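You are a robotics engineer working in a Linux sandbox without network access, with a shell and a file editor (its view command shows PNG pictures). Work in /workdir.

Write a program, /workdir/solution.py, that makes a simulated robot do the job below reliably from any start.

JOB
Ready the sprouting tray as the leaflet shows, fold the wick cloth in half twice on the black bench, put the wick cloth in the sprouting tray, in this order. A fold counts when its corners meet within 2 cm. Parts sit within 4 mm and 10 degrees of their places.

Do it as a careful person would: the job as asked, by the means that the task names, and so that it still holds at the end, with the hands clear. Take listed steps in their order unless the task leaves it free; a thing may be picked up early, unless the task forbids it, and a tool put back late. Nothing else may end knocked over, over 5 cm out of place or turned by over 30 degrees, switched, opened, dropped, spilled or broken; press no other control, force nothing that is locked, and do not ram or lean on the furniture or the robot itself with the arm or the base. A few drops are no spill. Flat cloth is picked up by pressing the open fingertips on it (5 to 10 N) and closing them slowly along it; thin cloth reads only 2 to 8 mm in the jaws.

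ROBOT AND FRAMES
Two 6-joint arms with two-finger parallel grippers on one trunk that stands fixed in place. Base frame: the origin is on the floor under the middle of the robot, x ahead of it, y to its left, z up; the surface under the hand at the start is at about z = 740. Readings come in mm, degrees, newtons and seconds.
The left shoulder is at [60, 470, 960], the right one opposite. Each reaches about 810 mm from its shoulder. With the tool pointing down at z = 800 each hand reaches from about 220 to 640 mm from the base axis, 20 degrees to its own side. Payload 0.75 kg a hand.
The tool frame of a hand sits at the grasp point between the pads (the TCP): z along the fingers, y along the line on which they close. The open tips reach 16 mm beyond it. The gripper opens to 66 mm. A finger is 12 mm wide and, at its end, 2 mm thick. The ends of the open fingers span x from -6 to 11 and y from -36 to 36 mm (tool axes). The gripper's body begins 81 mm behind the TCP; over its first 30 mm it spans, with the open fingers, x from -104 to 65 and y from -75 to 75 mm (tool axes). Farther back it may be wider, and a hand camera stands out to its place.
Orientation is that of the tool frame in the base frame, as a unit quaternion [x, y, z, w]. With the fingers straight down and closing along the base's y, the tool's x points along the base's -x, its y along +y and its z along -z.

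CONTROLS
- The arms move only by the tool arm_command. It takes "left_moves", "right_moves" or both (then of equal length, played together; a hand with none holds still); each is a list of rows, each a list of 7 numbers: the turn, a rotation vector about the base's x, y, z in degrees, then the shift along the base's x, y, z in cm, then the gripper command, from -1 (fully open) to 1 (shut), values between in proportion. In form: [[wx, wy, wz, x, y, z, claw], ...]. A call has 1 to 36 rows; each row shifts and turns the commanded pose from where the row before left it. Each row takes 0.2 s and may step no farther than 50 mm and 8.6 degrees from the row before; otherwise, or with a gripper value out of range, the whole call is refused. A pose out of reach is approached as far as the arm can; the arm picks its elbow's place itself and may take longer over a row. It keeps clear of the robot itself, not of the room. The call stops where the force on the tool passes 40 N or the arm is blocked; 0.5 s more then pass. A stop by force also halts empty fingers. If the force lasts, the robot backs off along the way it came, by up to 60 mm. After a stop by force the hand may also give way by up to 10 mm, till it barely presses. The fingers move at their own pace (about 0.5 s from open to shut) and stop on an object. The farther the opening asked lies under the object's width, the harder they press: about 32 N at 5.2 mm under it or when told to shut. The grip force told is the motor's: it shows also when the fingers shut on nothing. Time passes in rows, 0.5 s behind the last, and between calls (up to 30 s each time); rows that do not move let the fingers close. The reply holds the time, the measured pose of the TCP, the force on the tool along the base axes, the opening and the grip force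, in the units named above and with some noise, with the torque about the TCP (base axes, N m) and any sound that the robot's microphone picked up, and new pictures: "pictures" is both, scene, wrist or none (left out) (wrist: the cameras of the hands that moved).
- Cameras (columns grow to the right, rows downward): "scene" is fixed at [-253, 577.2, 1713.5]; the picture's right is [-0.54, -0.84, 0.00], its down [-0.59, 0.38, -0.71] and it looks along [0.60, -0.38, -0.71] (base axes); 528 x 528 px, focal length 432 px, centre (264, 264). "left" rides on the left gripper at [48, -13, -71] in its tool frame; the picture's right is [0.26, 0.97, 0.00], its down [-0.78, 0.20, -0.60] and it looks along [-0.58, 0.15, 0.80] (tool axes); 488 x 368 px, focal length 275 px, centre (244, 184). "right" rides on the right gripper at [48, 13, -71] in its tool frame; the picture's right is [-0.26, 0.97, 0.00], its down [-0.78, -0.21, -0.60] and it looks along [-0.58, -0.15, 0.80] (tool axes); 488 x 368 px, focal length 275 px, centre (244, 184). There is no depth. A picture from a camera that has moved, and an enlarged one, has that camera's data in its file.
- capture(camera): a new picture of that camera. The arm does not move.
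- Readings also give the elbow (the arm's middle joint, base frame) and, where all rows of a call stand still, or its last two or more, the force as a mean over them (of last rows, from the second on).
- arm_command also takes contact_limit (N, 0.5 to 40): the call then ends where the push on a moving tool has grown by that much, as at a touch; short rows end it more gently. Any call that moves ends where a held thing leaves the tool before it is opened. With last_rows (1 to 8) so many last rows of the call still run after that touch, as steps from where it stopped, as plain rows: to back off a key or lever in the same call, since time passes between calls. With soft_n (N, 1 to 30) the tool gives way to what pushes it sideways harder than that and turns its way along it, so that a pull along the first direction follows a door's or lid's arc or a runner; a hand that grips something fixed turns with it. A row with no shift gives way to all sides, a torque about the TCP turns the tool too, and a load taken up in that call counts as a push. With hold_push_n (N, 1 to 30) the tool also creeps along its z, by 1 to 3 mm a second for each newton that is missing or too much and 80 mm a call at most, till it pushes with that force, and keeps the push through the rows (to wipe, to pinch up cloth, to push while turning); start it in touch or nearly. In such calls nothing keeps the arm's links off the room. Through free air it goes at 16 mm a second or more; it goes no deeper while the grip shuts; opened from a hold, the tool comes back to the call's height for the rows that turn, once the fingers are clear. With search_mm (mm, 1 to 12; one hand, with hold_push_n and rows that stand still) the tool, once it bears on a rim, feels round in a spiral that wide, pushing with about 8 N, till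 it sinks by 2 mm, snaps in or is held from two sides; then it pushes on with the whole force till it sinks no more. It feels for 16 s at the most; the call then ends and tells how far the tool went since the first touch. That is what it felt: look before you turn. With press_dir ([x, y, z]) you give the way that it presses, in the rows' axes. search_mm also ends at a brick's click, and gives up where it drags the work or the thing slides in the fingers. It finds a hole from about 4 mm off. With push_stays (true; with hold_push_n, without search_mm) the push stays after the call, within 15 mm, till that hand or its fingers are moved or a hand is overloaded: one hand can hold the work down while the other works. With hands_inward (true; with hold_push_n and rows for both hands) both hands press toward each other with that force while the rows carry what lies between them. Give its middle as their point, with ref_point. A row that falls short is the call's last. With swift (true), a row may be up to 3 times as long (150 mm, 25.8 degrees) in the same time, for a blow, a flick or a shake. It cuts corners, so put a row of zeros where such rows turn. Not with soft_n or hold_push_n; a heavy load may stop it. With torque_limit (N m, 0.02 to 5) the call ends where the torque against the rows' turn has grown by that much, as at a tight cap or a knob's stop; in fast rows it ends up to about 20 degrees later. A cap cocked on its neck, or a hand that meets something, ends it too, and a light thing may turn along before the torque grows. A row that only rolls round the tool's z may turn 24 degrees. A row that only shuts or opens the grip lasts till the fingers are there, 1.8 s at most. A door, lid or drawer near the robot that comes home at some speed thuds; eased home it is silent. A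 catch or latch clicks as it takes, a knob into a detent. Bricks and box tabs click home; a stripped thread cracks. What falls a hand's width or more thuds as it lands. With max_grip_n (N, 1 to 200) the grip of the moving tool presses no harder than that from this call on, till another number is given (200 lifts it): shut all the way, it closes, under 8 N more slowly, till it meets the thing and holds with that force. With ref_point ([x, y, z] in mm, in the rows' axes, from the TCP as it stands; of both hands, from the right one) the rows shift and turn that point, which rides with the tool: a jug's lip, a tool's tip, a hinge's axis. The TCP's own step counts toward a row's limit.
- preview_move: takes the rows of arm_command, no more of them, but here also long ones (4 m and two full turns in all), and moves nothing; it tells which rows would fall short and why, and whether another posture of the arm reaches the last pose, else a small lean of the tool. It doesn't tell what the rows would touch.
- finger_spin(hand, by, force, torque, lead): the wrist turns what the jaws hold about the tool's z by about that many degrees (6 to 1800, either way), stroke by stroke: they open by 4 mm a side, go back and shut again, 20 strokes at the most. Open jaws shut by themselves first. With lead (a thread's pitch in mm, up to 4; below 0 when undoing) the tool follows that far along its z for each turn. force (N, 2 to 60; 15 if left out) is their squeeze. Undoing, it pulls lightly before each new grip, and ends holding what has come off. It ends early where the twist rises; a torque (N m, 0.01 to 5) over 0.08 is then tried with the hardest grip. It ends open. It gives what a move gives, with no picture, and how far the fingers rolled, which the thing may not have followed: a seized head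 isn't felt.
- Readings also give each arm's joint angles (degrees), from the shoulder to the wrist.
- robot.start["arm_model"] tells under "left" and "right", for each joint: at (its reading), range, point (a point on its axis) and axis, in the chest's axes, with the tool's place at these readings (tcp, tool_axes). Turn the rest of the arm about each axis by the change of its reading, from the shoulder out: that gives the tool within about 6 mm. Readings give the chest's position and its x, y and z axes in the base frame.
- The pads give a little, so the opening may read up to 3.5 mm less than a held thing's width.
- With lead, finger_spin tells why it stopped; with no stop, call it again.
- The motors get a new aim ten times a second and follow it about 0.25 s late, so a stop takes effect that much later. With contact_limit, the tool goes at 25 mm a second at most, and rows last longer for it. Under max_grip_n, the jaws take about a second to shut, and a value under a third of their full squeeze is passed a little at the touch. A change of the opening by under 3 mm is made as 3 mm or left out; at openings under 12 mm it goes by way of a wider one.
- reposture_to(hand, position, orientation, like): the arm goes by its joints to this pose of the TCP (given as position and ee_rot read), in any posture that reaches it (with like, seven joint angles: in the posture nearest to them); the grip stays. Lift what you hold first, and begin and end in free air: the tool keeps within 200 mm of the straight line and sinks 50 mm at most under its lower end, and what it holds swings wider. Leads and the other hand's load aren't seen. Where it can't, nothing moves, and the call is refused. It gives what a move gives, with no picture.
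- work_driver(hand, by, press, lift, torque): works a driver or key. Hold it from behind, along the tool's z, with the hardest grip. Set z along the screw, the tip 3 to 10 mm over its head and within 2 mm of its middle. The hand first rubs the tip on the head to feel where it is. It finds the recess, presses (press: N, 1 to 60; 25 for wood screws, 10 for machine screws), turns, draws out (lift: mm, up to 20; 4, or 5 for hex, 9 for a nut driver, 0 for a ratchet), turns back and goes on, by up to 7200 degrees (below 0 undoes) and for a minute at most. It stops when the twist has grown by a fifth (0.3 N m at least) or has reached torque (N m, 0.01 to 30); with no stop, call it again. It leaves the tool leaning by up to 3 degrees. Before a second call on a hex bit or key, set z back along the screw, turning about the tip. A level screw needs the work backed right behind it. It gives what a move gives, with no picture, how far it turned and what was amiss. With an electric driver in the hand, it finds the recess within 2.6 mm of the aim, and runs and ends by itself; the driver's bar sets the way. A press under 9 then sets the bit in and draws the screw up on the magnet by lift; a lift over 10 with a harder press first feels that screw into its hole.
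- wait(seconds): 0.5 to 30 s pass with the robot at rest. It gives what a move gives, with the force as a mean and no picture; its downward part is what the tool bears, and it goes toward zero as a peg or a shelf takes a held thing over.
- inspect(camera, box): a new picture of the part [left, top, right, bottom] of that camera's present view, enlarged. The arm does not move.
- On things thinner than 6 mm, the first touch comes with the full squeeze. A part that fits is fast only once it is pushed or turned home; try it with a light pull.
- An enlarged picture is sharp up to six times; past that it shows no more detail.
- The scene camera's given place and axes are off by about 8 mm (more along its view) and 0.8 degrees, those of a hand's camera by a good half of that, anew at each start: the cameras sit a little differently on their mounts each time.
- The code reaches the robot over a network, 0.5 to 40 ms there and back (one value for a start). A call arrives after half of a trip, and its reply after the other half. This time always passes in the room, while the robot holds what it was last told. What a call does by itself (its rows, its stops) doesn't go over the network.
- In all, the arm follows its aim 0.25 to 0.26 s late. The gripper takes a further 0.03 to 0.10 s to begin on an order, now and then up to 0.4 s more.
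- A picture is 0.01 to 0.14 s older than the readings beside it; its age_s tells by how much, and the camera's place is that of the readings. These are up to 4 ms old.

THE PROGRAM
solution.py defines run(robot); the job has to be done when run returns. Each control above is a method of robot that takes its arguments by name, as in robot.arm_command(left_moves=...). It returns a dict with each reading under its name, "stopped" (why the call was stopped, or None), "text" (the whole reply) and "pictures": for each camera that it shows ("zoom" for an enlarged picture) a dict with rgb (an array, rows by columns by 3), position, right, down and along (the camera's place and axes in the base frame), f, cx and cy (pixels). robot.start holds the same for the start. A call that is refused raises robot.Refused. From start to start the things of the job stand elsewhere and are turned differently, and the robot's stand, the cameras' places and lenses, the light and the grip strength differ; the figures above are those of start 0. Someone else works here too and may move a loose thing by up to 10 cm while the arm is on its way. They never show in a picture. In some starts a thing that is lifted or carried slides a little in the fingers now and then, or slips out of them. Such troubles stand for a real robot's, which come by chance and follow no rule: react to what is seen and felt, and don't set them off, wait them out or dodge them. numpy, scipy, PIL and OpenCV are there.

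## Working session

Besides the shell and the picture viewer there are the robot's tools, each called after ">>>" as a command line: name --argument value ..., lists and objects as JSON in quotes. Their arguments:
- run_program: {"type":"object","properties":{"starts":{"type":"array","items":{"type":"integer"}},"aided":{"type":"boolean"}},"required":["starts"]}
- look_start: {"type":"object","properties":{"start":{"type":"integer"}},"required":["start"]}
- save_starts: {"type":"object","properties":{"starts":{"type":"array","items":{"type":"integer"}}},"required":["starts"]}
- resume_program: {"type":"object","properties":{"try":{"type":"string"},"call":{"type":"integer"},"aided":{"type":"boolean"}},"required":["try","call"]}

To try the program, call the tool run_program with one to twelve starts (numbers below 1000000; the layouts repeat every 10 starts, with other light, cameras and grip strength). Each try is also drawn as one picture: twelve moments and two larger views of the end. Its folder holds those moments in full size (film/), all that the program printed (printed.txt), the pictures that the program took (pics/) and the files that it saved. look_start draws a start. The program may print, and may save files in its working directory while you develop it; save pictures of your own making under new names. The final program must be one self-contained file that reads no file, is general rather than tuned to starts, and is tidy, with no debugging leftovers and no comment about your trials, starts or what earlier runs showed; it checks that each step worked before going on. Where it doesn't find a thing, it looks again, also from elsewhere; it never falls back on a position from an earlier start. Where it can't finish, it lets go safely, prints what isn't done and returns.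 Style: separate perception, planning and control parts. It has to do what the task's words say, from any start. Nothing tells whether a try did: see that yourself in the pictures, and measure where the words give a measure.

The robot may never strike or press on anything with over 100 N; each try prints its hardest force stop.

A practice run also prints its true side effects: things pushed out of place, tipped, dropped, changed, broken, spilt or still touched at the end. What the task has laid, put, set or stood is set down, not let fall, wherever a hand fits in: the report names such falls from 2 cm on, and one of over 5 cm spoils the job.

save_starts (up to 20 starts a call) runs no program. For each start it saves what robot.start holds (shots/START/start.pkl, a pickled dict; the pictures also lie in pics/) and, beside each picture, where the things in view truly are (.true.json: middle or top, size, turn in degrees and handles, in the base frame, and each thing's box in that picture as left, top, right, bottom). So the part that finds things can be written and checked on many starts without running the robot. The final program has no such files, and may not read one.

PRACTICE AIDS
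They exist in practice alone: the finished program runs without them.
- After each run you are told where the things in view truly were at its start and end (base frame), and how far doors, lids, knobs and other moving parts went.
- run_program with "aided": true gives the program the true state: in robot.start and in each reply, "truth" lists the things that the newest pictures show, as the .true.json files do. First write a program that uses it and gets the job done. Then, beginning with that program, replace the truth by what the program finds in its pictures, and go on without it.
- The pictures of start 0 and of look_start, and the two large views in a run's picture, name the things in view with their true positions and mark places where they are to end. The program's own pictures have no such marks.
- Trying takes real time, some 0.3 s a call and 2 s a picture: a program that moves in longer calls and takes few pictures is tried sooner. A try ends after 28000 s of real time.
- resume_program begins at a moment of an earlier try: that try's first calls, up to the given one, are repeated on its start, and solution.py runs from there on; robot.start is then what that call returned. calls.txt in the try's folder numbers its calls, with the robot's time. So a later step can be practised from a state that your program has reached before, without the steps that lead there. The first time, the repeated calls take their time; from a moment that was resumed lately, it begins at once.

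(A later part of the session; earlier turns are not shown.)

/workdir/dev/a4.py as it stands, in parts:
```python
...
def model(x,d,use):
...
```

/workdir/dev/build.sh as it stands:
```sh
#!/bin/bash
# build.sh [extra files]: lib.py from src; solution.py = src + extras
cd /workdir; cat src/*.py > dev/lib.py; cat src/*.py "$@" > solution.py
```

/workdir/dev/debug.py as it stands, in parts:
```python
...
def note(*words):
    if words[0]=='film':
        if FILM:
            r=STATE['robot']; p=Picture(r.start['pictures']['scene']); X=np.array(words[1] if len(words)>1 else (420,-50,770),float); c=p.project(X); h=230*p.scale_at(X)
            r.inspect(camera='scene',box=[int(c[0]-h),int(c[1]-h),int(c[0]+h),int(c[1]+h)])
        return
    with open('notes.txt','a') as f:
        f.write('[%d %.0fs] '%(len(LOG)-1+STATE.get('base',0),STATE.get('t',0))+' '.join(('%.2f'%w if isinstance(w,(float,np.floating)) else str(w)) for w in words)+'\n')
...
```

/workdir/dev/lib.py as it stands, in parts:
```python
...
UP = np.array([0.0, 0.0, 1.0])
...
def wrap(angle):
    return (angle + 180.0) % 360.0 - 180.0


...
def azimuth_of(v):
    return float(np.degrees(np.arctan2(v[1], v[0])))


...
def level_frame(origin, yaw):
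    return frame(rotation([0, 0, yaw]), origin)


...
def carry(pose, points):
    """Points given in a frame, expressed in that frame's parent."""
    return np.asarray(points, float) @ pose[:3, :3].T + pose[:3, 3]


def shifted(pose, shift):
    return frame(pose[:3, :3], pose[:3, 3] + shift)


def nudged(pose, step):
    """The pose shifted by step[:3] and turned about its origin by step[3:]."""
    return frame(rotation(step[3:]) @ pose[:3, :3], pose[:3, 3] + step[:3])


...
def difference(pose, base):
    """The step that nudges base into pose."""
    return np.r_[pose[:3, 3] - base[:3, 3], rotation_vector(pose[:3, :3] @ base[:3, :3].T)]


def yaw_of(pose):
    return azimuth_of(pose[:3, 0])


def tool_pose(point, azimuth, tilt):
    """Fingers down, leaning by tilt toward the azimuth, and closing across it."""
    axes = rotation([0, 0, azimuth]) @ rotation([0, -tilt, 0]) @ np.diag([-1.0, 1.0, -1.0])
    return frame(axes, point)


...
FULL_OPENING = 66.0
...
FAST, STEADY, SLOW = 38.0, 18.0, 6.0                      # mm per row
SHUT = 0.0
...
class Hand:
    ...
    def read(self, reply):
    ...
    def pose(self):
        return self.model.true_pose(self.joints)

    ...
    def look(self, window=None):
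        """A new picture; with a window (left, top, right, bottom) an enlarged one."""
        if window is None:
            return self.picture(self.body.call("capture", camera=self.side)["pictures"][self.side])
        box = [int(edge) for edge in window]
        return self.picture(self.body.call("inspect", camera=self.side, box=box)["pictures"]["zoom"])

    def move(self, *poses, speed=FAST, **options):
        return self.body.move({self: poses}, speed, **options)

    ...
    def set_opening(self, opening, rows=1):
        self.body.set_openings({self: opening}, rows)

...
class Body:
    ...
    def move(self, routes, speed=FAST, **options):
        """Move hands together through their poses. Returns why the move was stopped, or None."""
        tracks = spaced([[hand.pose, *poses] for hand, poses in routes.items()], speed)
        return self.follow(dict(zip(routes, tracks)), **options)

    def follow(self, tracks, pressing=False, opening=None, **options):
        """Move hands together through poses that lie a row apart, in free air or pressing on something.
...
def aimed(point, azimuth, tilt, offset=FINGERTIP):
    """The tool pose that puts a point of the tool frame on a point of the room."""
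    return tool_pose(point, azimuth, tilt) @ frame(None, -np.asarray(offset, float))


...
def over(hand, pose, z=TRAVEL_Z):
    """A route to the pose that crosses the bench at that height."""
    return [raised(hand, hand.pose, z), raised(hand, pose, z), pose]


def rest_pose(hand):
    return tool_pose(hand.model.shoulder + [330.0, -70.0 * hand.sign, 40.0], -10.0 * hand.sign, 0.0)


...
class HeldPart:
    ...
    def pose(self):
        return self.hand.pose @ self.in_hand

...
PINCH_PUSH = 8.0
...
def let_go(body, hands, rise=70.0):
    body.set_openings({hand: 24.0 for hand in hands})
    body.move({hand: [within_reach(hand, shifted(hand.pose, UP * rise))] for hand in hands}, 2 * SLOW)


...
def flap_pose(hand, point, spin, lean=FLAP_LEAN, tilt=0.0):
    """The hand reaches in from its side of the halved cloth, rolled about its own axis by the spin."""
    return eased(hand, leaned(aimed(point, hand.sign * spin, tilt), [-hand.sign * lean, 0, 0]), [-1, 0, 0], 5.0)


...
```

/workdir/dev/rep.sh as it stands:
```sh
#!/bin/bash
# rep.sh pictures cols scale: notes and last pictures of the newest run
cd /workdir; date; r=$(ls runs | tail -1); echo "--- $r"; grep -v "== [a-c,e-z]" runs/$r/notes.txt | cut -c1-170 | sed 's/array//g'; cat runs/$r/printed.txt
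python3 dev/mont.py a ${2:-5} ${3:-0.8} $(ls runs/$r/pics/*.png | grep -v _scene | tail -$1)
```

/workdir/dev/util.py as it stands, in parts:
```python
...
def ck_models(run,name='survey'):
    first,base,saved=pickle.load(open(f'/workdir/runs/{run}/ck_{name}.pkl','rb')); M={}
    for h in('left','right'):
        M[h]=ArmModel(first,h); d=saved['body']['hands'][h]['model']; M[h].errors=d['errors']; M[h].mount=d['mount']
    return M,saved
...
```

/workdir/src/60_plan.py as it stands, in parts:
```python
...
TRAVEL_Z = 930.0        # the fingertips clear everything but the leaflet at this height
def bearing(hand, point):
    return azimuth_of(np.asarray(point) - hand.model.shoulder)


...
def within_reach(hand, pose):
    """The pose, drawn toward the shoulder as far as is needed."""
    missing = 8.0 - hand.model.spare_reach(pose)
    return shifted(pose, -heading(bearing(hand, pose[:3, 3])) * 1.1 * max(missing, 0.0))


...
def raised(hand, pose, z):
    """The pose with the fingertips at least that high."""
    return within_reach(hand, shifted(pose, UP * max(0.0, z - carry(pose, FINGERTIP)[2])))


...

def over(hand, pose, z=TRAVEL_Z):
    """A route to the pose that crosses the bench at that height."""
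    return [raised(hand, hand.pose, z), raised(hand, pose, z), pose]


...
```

```bash
cd /workdir; cat src/30_things.py; cat runs/054_start3/notes.txt | cut -c1-200; cat dev/m5.py dev/m6.py dev/mont.py
```

```text
# ============================================================================
# Perception: the things of the job
# ============================================================================

SOCKET_TOP = 26.0       # height of the tray's and the rack's top over the bench
SEAT = 6.0              # height of a seated part's foot over the bench


@dataclass
class Kind:
    """A kind of part. Its frame has the origin at its foot and z along it."""
    name: str
    colour: str
    solids: list
    width: float        # across the place where it is held
    grip_height: float  # where the pads bear on it
    mark_height: float  # of the middle of its coloured portion
    stem: float         # radius of the portion that enters the socket
    height: float


def dial(name, colour):
    solids = [cylinder(4.0, (0, 20), "metal"), cylinder(7.0, (20, 34), "metal"),
              cylinder(15.0, (33.8, 46.2), colour), cylinder(12.8, (46.7, 46.8), "white")]
    return Kind(name, colour, solids, 30.0, 40.0, 41.0, 4.0, 46.0)


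FEEDER = Kind("drip feeder", "blue",
              [cylinder(10.0, (0, 20), "blue"), cylinder(14.0, (20, 31), "blue"),
               cylinder(16.0, (34, 86), "clear", scale=np.inf),
               *(cylinder(16.1, (z - 0.55, z + 0.55), "blue", scale=2.2) for z in (48, 60, 72))],
              32.0, 54.0, 25.0, 10.0, 86.0)
THERMOMETER = dial("dial thermometer", "red")
METER = dial("moisture meter", "purple")
STAKE = Kind("name stake", "yellow",
             [cylinder(4.0, (0, 20), "yellow"), cylinder(7.0, (20, 34), "yellow"),
              box((-1.5, 1.5), (-15, 15), (34.5, 56), "yellow")],
             30.0, 44.0, 40.0, 4.0, 56.0)


@dataclass
class Socket:
    kind: Kind
    at: tuple
    filled: bool

    @property
    def seat(self):
        return frame(None, [*self.at, SEAT])


class Holder:
    """The tray or the rack. Its frame lies on the bench under the middle socket."""

    def __init__(self, name, body, sockets, ringed):
        self.name, self.body, self.sockets, self.ringed = name, body, sockets, ringed
        self.pose = None

    def solids(self):
        solids = list(self.body)
        for socket in self.sockets:
            kind, top = socket.kind, SOCKET_TOP
            if self.ringed:
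                solids.append(cylinder(kind.stem + 7.4, (top, top + 0.1), kind.colour, socket.at))
            if socket.filled:
                solids += [solid.placed(socket.seat) for solid in kind.solids[1:]]
            else:
                bore = cylinder(kind.stem + 2.0, (top, top + 0.2), "green" if self.ringed else None, socket.at)
                solids.append(bore)
        return solids

    def placed_solids(self):
        return [solid.placed(self.pose) for solid in self.solids()]

    def marks(self):
        """The coloured spots by which it is known: their colours and places."""
        return [(s.kind.colour, np.array([*s.at, SEAT + s.kind.mark_height if s.filled else SOCKET_TOP]))
                for s in self.sockets if s.filled or self.ringed]


def empty_tray():
    body = [box((-21.5, 21.5), (-110, 110), (0, SOCKET_TOP), "green"),
            box((-241, -21.5), (-109.5, 109.5), (0, SOCKET_TOP - 0.7), "green")]
    kinds = (FEEDER, THERMOMETER, STAKE, METER, FEEDER)
    sockets = [Socket(kind, (0.0, 46.0 * (2 - i)), False) for i, kind in enumerate(kinds)]
    return Holder("sprouting tray", body, sockets, True)


def full_rack():
    body = [box((-120, 120), (-24, 24), (1, SOCKET_TOP), "grey")]
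    kinds = (THERMOMETER, METER, STAKE, FEEDER, FEEDER)
    sockets = [Socket(kind, (48.0 * (i - 2), 0.0), True) for i, kind in enumerate(kinds)]
    return Holder("socket block", body, sockets, False)


HUES = {"red": (2, 16, 0.42), "yellow": (48, 13, 0.5), "green": (122, 38, 0.18),
        "blue": (222, 22, 0.3), "purple": (283, 34, 0.22)}


def colour_mask(picture, colour):
    smooth = cv2.GaussianBlur(picture.colours, (0, 0), 0.7)
    hue, saturation, value = np.moveaxis(cv2.cvtColor(smooth, cv2.COLOR_RGB2HSV), -1, 0)
    middle, width, least = HUES[colour]
    return (np.abs(wrap(hue - middle)) < width) & (saturation > least) & (value > 45) & (picture.hidden == 0)


def colour_spots(picture, colour, z, sizes=(8.0, 60.0)):
    """Where spots of a colour and of about a part's size would lie at this height."""
    mask = cv2.morphologyEx(colour_mask(picture, colour).astype(np.uint8), cv2.MORPH_CLOSE, np.ones((3, 3)))
    _, _, stats, _ = cv2.connectedComponentsWithStats(mask)
    stats = stats[1:][stats[1:, cv2.CC_STAT_AREA] >= 8]
    places = picture.on_level(stats[:, :2] + stats[:, 2:4] / 2, z)
    size = stats[:, 2:4].max(1) * np.linalg.norm(places - picture.eye, axis=1) / picture.focal
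    return places[(size > sizes[0]) & (size < sizes[1]) & (np.linalg.norm(places[:, :2], axis=1) < 1200)]


def guess_poses(picture, holder):
    """Poses that put the holder's coloured marks on spots in the picture, the best first."""
    marks = holder.marks()
    local = np.array([place for _, place in marks])
    spots = [colour_spots(picture, colour, BENCH_Z + place[2]) for colour, place in marks]
    guesses = []
    for i in range(len(marks)):
        for j in range(i):
            span = np.linalg.norm((local[i] - local[j])[:2])
            for a in spots[i]:
                for b in spots[j]:
                    stretch = np.linalg.norm((a - b)[:2]) / span
                    if not 0.7 < stretch < 1.35:
                        continue
                    axes = rotation([0, 0, azimuth_of(a - b) - azimuth_of(local[i] - local[j])])
                    middle = (local[i] + local[j]) / 2
                    places = (a + b) / 2 + (local - middle) @ axes.T * stretch
                    gaps = np.array([np.linalg.norm((s - p)[:, :2], axis=1).min(initial=99.0)
                                     for s, p in zip(spots, places)])
                    if (gaps < 14).sum() >= min(3, len(marks)):
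                        origin = np.r_[(places.mean(0) - axes @ local.mean(0))[:2], BENCH_Z]
                        guesses.append((np.minimum(gaps, 20).sum() + 10 * abs(stretch - 1), frame(axes, origin)))
    distinct = []
    for _, pose in sorted(guesses, key=lambda guess: guess[0]):
        if all(np.abs(difference(pose, other)).max() > 6 for other in distinct):
            distinct.append(pose)
    return distinct[:3]


def sight_holder(picture, holder, calibrated=True, others=()):
    """Find the tray or the rack in a picture: where it was last, else by its colours."""
    spread = [12, 12, 3, 0.6, 0.6, 5] if calibrated else [25, 25, 15, 4, 4, 6]
    solids = holder.solids()

    def refine(pose):
        level = level_frame([*pose[:2, 3], BENCH_Z], yaw_of(pose))
        return fit_solids(picture, solids, pose, spread, (7, 6, 4, 3, 2, 1.3, 0.9), others, level)

    def swept(pose):
        poses = [pose @ level_frame([0, 0, 0], yaw) for yaw in np.arange(-9, 9.1, 1.5)]
        return sweep(picture, solids, poses, grid(26 * heading(0), 26 * heading(90), 2.0), 2.0, others)[0]

    sightings = []
    if holder.pose is not None:
        sightings.append(refine(holder.pose))
        if sightings[0].share > 0.7 and sightings[0].matched > 25:
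            return sightings[0]
    for pose in [holder.pose] * len(sightings) + guess_poses(picture, holder):
        sightings.append(refine(swept(pose)))
        if sightings[-1].share > 0.75 and sightings[-1].matched > 60:
            break
    return max((s for s in sightings if s.share > 0.55 and s.matched > 40), key=lambda s: s.matched, default=None)


def sight_held(picture, kind, pose):
    """Fit a part that is pinched in the fingers, where it may have slid or swung."""
    (across, closing, along), pinch = picture.tool[:3, :3].T, carry(picture.tool, PAD)
    ways = np.array([np.r_[np.radians(np.cross(turn, pose[:3, 3] - pinch)), turn]
                     for turn in (2.0 * across, 3.0 * closing, 2.0 * along)]
                    + [np.r_[slide, 0, 0, 0] for slide in (2.0 * across, 0.8 * closing, 2.0 * along)])
    spread, reaches = ways.T @ ways, (2.0, 1.5, 1.0, 0.8, 0.6)
    best = fit_solids(picture, kind.solids, pose, spread, reaches)
    if best.share < 0.8:
        poses = [turned(pose, closing * angle, pinch) for angle in np.arange(-36, 37, 3)]
        starts = sweep(picture, kind.solids, poses, grid(10 * across, 16 * along, 1.0), 1.0)[:5]
        fits = [fit_solids(picture, kind.solids, start, spread, reaches) for start in starts]
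        best = max([best] + fits, key=lambda fit: fit.share)
    return best if best.share > 0.5 else None


def sight_seated(picture, kind, seat, others):
    """Fit a part that should stand in a socket."""
    sighting = fit_solids(picture, kind.solids[1:], seat, [0.7, 0.7, 4.0, 1.0, 1.0, 6.0], (3, 2, 1.2, 0.8), others)
    return sighting if sighting.share > 0.55 else None


[169 0s] == first
[171 238s]    TRUE [[322,93,741],[333,-206,741],[637,-202,741],[626,100,741]] top 743 open 1.00 spread 432
[171 238s] bench edge 270.00
[174 242s] cloth [482.8 -55.6 741.5] 2.21 1.00
[174 242s]   corner -1 1.00 [325.   90.4 741.5] [323.6  96.6 741.5]
[174 242s]   corner 1 1.00 [628.8 102.2 741.5] [630.  105.7 741.5]
[174 242s]   corner -1 -1.00 [ 336.8 -213.4  741.5] [ 333.3 -203.9  741.5]
[174 242s]   corner 1 -1.00 [ 640.6 -201.6  741.5] [ 637.9 -198.2  741.5]
[174 242s]   skew [ 4.9 10.3]
[174 242s]   hem [479.   95.6 741.5]
[174 242s]   hem [ 483.7 -206.9  741.5]
[179 258s] pinched left [ 1.7  0.9 -1.5  0.1 -0.3  0.2] 1.60 [-4.1  3.7 11.8]
[179 258s] pinched right [-0.3  0.2 -1.2  0.2  0.1 -0.3] 2.00 [-3.2 -1.2 11. ]
[182 268s]    TRUE [[240,51,760],[543,50,753],[549,57,762],[248,60,761]] top 908 open 0.09 spread 309
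[184 272s]    TRUE [[240,13,737],[543,7,741],[548,5,741],[247,17,739]] top 757 open 0.51 spread 308
[188 277s]    TRUE [[238,17,736],[540,19,741],[544,18,741],[244,20,738]] top 755 open 0.53 spread 306
[189 277s] halved [397.8 -47.  741.5] -1.00 1.00
[190 277s] == done first 
[190 277s] == second
[192 285s]   corner -1 1.00 [247.1  28.6 741.5] [240.5  24.3 741.5]
[192 285s]   edge 269.00 [287.   25.6 741.5]
[193 285s]   lean 42.00 3.00
[194 285s]   corner -1 -1.00 [ 244.5 -117.3  741.5] [ 251.1 -120.6  741.5]
[194 285s]   edge 266.50 [ 284.5 -115.6  741.5]
[195 285s]    text: right hand would fall short: row 1 (row 1: the arm would meet the robot's body; short by 7.0 mm and 1.0 degrees; no clear posture reaches the last pose from her
[196 285s]   lean 42.00 0.00
[197 288s] beside [-2.5 -1.3 -2.7  0.2  0.2 -0.4] [-1.6  3.6  5. ]
[197 288s] beside [ 2.2 -0.1 -0.3 -0.2  0.1 -0.2] [-1.9 -3.1  4.1]
[198 291s] at [ 0.5  0.4 -0.6  0.3 -0.4 -0.5] [-2.8  6.3  4.1]
[199 291s] at [-0.1 -2.1 -1.  -0.3 -0.3 -0.1] [-1.4 -3.9  1.9]
[201 292s] closed 1.60
[202 292s]    TRUE [[237,4,751],[523,20,741],[528,20,741],[244,10,758]] top 762 open 0.50 spread 291
[202 292s] closed 2.00
[204 299s] swing [ 0.1 -0.6 -2.9] [-1.2  1.6 -4. ]
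[205 299s]    TRUE [[384,-6,872],[523,20,741],[528,20,742],[387,8,866]] top 872 open 0.31 spread 146
[206 305s] swing [-0.7 -2.3 -6.7] [-5.2  4.5 -8.1]
[207 305s]    TRUE [[508,-14,830],[521,22,741],[525,22,742],[496,0,832]] top 836 open 0.25 spread 40
[208 305s]   far corner [544.4  20.3 741.5] [528.8  26.5 741.5]
[209 305s]   far corner [ 555.  -120.9  741.5] None
[210 307s] swing [ 1.5 -0.2 -5.6] [-9.5  9.8 -5.4]
[211 307s]    TRUE [[521,-6,770],[520,22,741],[525,24,742],[508,7,771]] top 781 open 0.25 spread 30
[211 307s] placed [ 1.5 -0.2 -5.6  2.5  0.7 -0.3] [-9.8  5.9  3.8]
[211 307s] placed [-9.5  9.8 -5.4 -1.7  1.3  1.7] [-10.6  -3.1   4.3]
[215 318s]    TRUE [[538,23,747],[521,23,741],[526,25,742],[528,23,750]] top 781 open 0.27 spread 17
[216 318s] quartered [468.9 -51.5 741.5] 4.00 0.83
[217 318s] == done second 
from util import *
run=sys.argv[1]; base=int(sys.argv[2])
M,_=ck_models(sys.argv[3] if len(sys.argv)>3 else '014_start3',sys.argv[4] if len(sys.argv)>4 else 'return')
C=calls(run)
for i,(n,k,o,p) in enumerate(C):
    if i and p and o['left_width']<10:
        c=np.array([t for t in o['truth'] if t['name']=='wick cloth'][0]['own_corners'])
        out=[]
        for h in('left','right'):
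            m=M[h]; q=m.solve(stated_tool(o,h),np.array(o[h+'_joint angles'])[m.JOINTS]); T=m.true_pose(q)
            out+=[carry(T,FINGERTIP).round(),T[:3,2].round(2),round(m.spare_reach(T))]
            if h=='left': out.append((carry(inverse(T),c[[0,3]])-FINGERTIP).round().tolist())
        print(i+base,*out)
from util import *
run=sys.argv[1]; base=int(sys.argv[2])
M,_=ck_models(sys.argv[3] if len(sys.argv)>3 else '014_start3',sys.argv[4] if len(sys.argv)>4 else 'return')
C=calls(run)
for i,(n,k,o,p) in enumerate(C):
    if n=='arm_command':
        out=[]
        for h in('left','right'):
            m=M[h]; q=m.solve(stated_tool(o,h),np.array(o[h+'_joint angles'])[m.JOINTS]); T=m.true_pose(q)
            out+=[carry(T,FINGERTIP).round(1),q.round(),np.round(o[h+'_ft_force']),o[h+'_width']]
        print(i+base,o['time_s'],*[str(x).replace('. ',' ').replace('.]',']').replace('  ',' ') for x in out])
import sys,cv2,glob,numpy as np,os
# usage: mont.py out cols scale files...
out,cols,sc=sys.argv[1],int(sys.argv[2]),float(sys.argv[3])
fs=sys.argv[4:]
ims=[]
for f in fs:
    im=cv2.imread(f); im=cv2.resize(im,None,fx=sc,fy=sc,interpolation=cv2.INTER_AREA if sc<1 else cv2.INTER_CUBIC)
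    cv2.putText(im,os.path.basename(f)[:-4],(3,14),0,.5,(0,255,255),1); ims.append(im)
H=max(i.shape[0] for i in ims); W=max(i.shape[1] for i in ims)
ims=[cv2.copyMakeBorder(i,0,H-i.shape[0],0,W-i.shape[1],0) for i in ims]
while len(ims)%cols: ims.append(ims[0]*0)
cv2.imwrite('/workdir/view/'+out+'.png',np.vstack([np.hstack(ims[i:i+cols]) for i in range(0,len(ims),cols)]))
```

```bash
cd /workdir; cat > dev/exp.py <<'EOF'

def roll_carry(job):
    body, hand, cloth = job.body, job.right, job.cloth
    body.move({job.left: over(job.left, rest_pose(job.left), 860)})
    along, across = cloth.pose[:3, :2].T
    hand.aperture = OPENING
    apex = cloth.middle - along * 73
    grip = aimed(apex + along * (PIN - OPENING / 2) + UP * 3, yaw_of(cloth.pose) + 90, 0.0)
    hand.move(shifted(grip, UP * 90)); hand.look()
    hand.move(shifted(grip, UP * 45), speed=STEADY); hand.look()
    hand.move(grip, speed=SLOW); hand.look(); note('film')
    hand.load = -PINCH_PUSH
    body.follow({hand: [hand.pose] * 2}, pressing=True)
    note('pressed', difference(hand.pose, grip), hand.force)
    p = hand.pose; n = 6
    body.follow({hand: [shifted(p, along * FOLLOW * (OPENING - 12) / 2 * (i + 1) / n) for i in range(n)]}, pressing=True, opening=12.0)
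    hand.look()
    hand.set_opening(SHUT); hand.load = 0.0
    note('closed', difference(hand.pose, grip), hand.opening, hand.force); hand.look(); note('film')
    start = hand.tip
    basin = job.tray.pose @ level_frame([-131.5, 0, 4.0], 0)
    yaw = yaw_of(basin)
    hand.move(aimed(start + along * 15 + UP * 50, yaw_of(cloth.pose) + 90, 0), aimed(start + along * 60 + UP * 120, yaw_of(cloth.pose) + 90, 0),
              aimed(start + along * 80 + UP * 165, yaw_of(cloth.pose) + 90, 0), speed=STEADY)
    hand.look(); note('film', (450, -100, 820))
    def at(x, z): return aimed(carry(basin, [x, 0, z]), yaw + 90, 0)
    hand.move(at(65, 165), speed=STEADY); hand.look(); note('film', (450, -350, 820))
    hand.move(at(65, 135), at(40, 105), at(0, 65), speed=STEADY); hand.look(); note('film', (450, -350, 820))
    hand.move(at(-35, 22), at(-55, 10), speed=STEADY); hand.look(); note('film', (450, -350, 820))
    let_go(body, [hand]); hand.look(); note('film', (450, -350, 820))
    hand.aperture = FULL_OPENING
    hand.move(aimed(carry(basin, [0, -70, 170]), yaw + 90, 0)); hand.look()
EOF
cat > dev/cfg.py <<'EOF'
RESUME=('054_start3','second'); PLAN=['roll_carry']; FILM=True; OPENING=50.0; PIN=38.0; FOLLOW=1.0
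EOF
dev/build.sh dev/debug.py dev/exp.py dev/cfg.py
```

```text
(no output)
```

>>> resume_program --try "054_start3" --call 217 --aided true

```text
start 3: the program ran to its end; ended at 345 s after 33 calls; force stops 0; side effects: none; picture: runs/055_start3/film.png
truly, at the start (base frame, mm): sprouting tray middle [488.0, -394.0, 753.0], turned -87.0 degrees; drip feeder middle [664.0, 218.0, 789.0], turned -105.0 degrees; dial thermometer middle [479.0, 269.0, 769.0], turned -105.0 degrees; name stake middle [571.0, 244.0, 774.0], turned -105.0 degrees; moisture meter middle [525.0, 256.0, 769.0], turned -105.0 degrees; drip feeder middle [618.0, 231.0, 789.0], turned -105.0 degrees; wick cloth middle [486.0, -56.0, 740.0], its own corners [[325.0, 97.0, 741.0], [333.0, -206.0, 741.0], [637.0, -203.0, 741.0], [629.0, 99.0, 741.0]], 100% lying open; black bench top [615.0, -95.0, 740.0], turned -90.0 degrees; sprouting tray top [466.0, -395.0, 744.0], turned -87.0 degrees
truly, at the end (base frame, mm): sprouting tray middle [486.0, -394.0, 753.0], turned -87.0 degrees; drip feeder middle [591.0, -296.0, 789.0], turned -86.0 degrees; dial thermometer middle [593.0, -342.0, 769.0], turned -86.0 degrees; name stake middle [596.0, -388.0, 774.0], turned -87.0 degrees; moisture meter middle [598.0, -434.0, 769.0], turned -88.0 degrees; drip feeder middle [601.0, -479.0, 789.0], turned -87.0 degrees; wick cloth middle [473.0, -54.0, 746.0], its own corners [[538.0, 23.0, 747.0], [521.0, 23.0, 741.0], [526.0, 25.0, 742.0], [528.0, 23.0, 750.0]], 27% lying open; sprouting tray top [465.0, -395.0, 744.0], turned -87.0 degrees; socket block middle [570.0, 246.0, 753.0], turned -105.0 degrees; leaflet middle [820.0, -319.0, 873.0], turned -84.0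 degrees
```

```bash
cd /workdir; dev/rep.sh 20 5 0.8
```

```text
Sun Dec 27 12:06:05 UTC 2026
--- 055_start3
[219 326s]    text: right hand out of reach, approached as far as the arm can: row 6 (row 6: joint 6 at its end (1 is at the shoulder); short by 7.0 mm and 6.0 degrees)
[220 326s]    TRUE [[538,23,747],[521,23,741],[526,25,742],[528,23,750]] top 781 open 0.27 spread 17
[221 327s]    text: right hand out of reach, approached as far as the arm can: row 2 (row 2: joint 6 at its end (1 is at the shoulder); short by 5.0 mm and 3.0 degrees)
[223 332s]    text: right hand out of reach, approached as far as the arm can: row 21 (row 21: joint 6 at its end (1 is at the shoulder); short by 4.0 mm and 1.0 degrees)
[226 333s] pressed [ 56.1 -80.3  84.2  14.3 -31.   93.7] [-1.4 -0.3 -0.6]
[229 336s] closed [ 68.  -87.4  71.6  13.9 -28.2  95.8] 0.00 [-7.2 -5.4  1.4]
[232 338s]    text: right hand out of reach, approached as far as the arm can: row 2 (row 2: joint 6 at its end (1 is at the shoulder); short by 8.0 mm and 3.0 degrees)
[235 339s]    text: right hand out of reach, approached as far as the arm can: row 2 (row 2: joint 6 at its end (1 is at the shoulder); short by 7.0 mm and 3.0 degrees)
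[238 340s]    text: right hand out of reach, approached as far as the arm can: row 2 (row 2: joint 6 at its end (1 is at the shoulder); short by 5.0 mm and 3.0 degrees)
[241 341s]    text: right hand out of reach, approached as far as the arm can: row 2 (row 2: joint 6 at its end (1 is at the shoulder); short by 6.0 mm and 3.0 degrees)
[245 343s]    text: right hand out of reach, approached as far as the arm can: row 3 (row 3: joint 6 at its end (1 is at the shoulder); short by 13.0 mm and 1.0 degrees)
[248 345s]    text: right hand out of reach, approached as far as the arm can: row 1 (row 1: joint 6 at its end (1 is at the shoulder); short by 5.0 mm and 2.0 degrees)
[250 345s] == done roll_carry 
```

View /workdir/view/a.png

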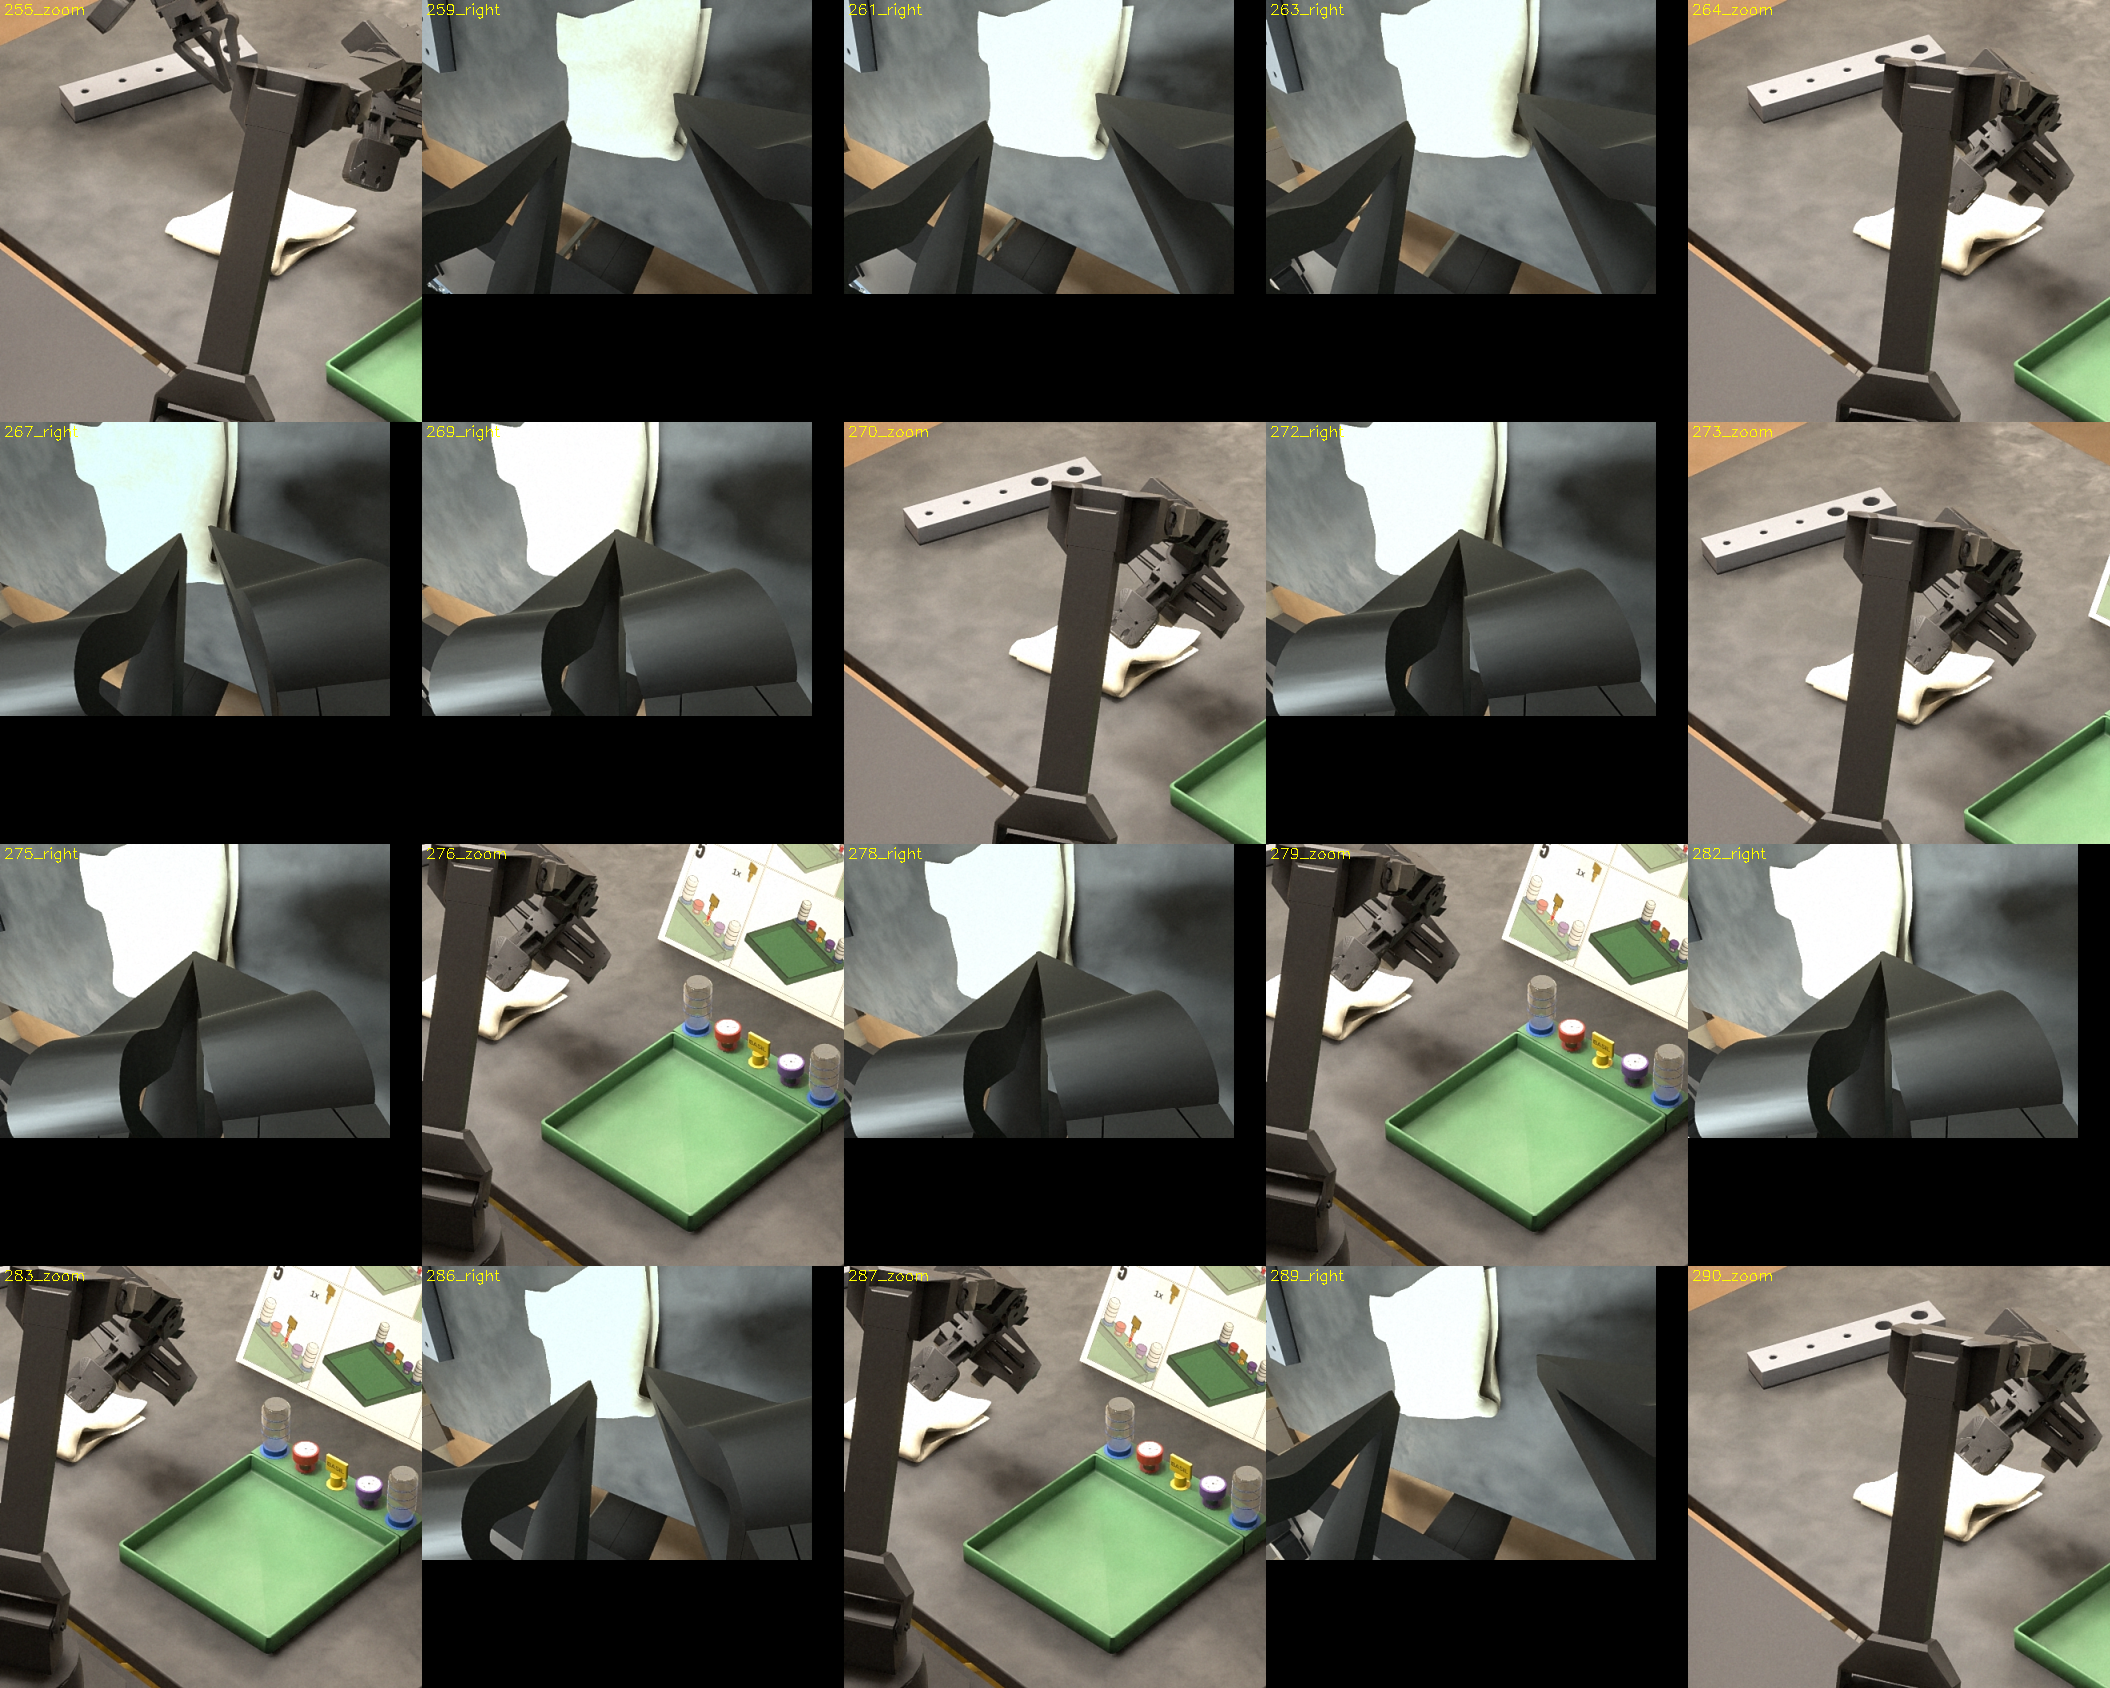

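```bash
cd /workdir; python3 - <<'EOF'
import re
p='src/60_plan.py'; s=open(p).read()
s=s.replace('''def over(hand, pose, z=TRAVEL_Z):
    """A route to the pose that crosses the bench at that height."""
    return [raised(hand, hand.pose, z), raised(hand, pose, z), pose]
''','''def twist(hand, pose):
    """The azimuth of the pose once it is set upright, within half a turn of the way that the arm points."""
    x, _, z = pose[:3, :3].T
    forward = bearing(hand, pose[:3, 3] - hand.model.hand_length * z)
    return forward + wrap(azimuth_of(z * x[2] / (z[2] - 1.0) - x) - forward)


def over(hand, pose, z=TRAVEL_Z):
    """A route to the pose that crosses the bench at that height, and turns the wrist the way that it can go."""
    start, end = raised(hand, hand.pose, z), raised(hand, pose, z)
    middle = nudged(start, difference(end, start) / 2)
    if abs(twist(hand, end) - twist(hand, start)) > 120.0:
        middle = within_reach(hand, tool_pose(middle[:3, 3], (twist(hand, start) + twist(hand, end)) / 2, 0.0))
    return [start, middle, end, pose]
''')
open(p,'w').write(s)
p='dev/exp.py'; s=open(p).read()
s=s.replace("hand.move(shifted(grip, UP * 90)); hand.look()","hand.move(*over(hand, shifted(grip, UP * 90), 860)); hand.look()")
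open(p,'w').write(s)
EOF
dev/build.sh dev/debug.py dev/exp.py dev/cfg.py; cd dev; python3 -c "
from util import *
M,_=ck_models('054_start3','second')
class H: pass
h=H(); h.model=M['right']; h.sign=-1
for sp in (0,60,135,153):
    print(twist(h,flap_pose(h,[500,-130,870],sp,35)))
print(twist(h,tool_pose([400,-50,800],94,10)))
"
```

```text
-1.0658141036401503e-14
-60.0
-135.0
-153.0
93.99999999999999
```

>>> resume_program --try "054_start3" --call 217 --aided true

```text
start 3: the program ran to its end; ended at 364 s after 34 calls; force stops 0; side effects: none; picture: runs/056_start3/film.png
truly, at the start (base frame, mm): sprouting tray middle [488.0, -394.0, 753.0], turned -87.0 degrees; drip feeder middle [664.0, 218.0, 789.0], turned -105.0 degrees; dial thermometer middle [479.0, 269.0, 769.0], turned -105.0 degrees; name stake middle [571.0, 244.0, 774.0], turned -105.0 degrees; moisture meter middle [525.0, 256.0, 769.0], turned -105.0 degrees; drip feeder middle [618.0, 231.0, 789.0], turned -105.0 degrees; wick cloth middle [486.0, -56.0, 740.0], its own corners [[325.0, 97.0, 741.0], [333.0, -206.0, 741.0], [637.0, -203.0, 741.0], [629.0, 99.0, 741.0]], 100% lying open; black bench top [615.0, -95.0, 740.0], turned -90.0 degrees; sprouting tray top [466.0, -395.0, 744.0], turned -87.0 degrees
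truly, at the end (base frame, mm): sprouting tray middle [486.0, -394.0, 753.0], turned -87.0 degrees; drip feeder middle [591.0, -296.0, 789.0], turned -86.0 degrees; dial thermometer middle [593.0, -342.0, 769.0], turned -86.0 degrees; name stake middle [596.0, -388.0, 774.0], turned -87.0 degrees; moisture meter middle [598.0, -434.0, 769.0], turned -88.0 degrees; drip feeder middle [601.0, -479.0, 789.0], turned -87.0 degrees; wick cloth middle [452.0, -401.0, 754.0], its own corners [[522.0, -321.0, 745.0], [490.0, -337.0, 745.0], [459.0, -334.0, 745.0], [518.0, -321.0, 745.0]], 25% lying open; black bench top [615.0, -95.0, 740.0], turned -90.0 degrees; sprouting tray top [465.0, -395.0, 744.0], turned -87.0 degrees; socket block middle [570.0, 246.0, 753.0], turned -105.0 degrees; leaflet middle [820.0, -319.0, 873.0], turned -84.0 degrees
```

```bash
cd /workdir; dev/rep.sh 20 5 0.8
```

```text
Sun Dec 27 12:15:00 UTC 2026
--- 056_start3
[221 333s]    TRUE [[538,23,747],[521,23,741],[526,25,742],[528,23,750]] top 781 open 0.27 spread 17
[225 337s]    TRUE [[538,23,747],[521,23,741],[526,25,742],[528,23,750]] top 780 open 0.27 spread 17
[227 338s] pressed [ 0.5  1.4 -2.6  0.4 -0.2 -0.2] [0.4 1.  8.3]
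[229 340s]    TRUE [[533,21,747],[510,22,741],[515,24,742],[522,22,745]] top 778 open 0.24 spread 23
[230 345s] closed [13.7  3.7 -2.1  0.1  0.8  0.1] 3.60 [-6.8 -5.8 12.5]
[231 345s]    TRUE [[530,26,746],[508,26,741],[513,27,742],[518,27,746]] top 777 open 0.23 spread 22
[234 349s]    TRUE [[492,2,787],[460,-22,778],[454,-15,800],[483,0,785]] top 930 open 0.09 spread 42
[235 349s]    TRUE [[493,3,788],[461,-21,779],[454,-14,802],[484,0,786]] top 931 open 0.09 spread 43
[237 354s]    TRUE [[533,-317,789],[499,-342,780],[492,-334,803],[524,-319,787]] top 932 open 0.09 spread 44
[238 354s]    TRUE [[535,-317,789],[499,-341,780],[492,-334,803],[525,-318,788]] top 932 open 0.09 spread 46
[240 356s]    TRUE [[530,-315,745],[495,-343,745],[464,-350,746],[525,-324,745]] top 837 open 0.18 spread 75
[243 358s]    TRUE [[521,-322,745],[489,-337,745],[458,-334,745],[517,-322,745]] top 784 open 0.23 spread 64
[244 358s]    TRUE [[521,-322,745],[489,-337,745],[458,-334,745],[517,-321,745]] top 784 open 0.23 spread 64
[247 362s]    TRUE [[522,-321,745],[490,-337,745],[459,-334,745],[518,-321,745]] top 778 open 0.25 spread 64
[251 363s] == done roll_carry 
```

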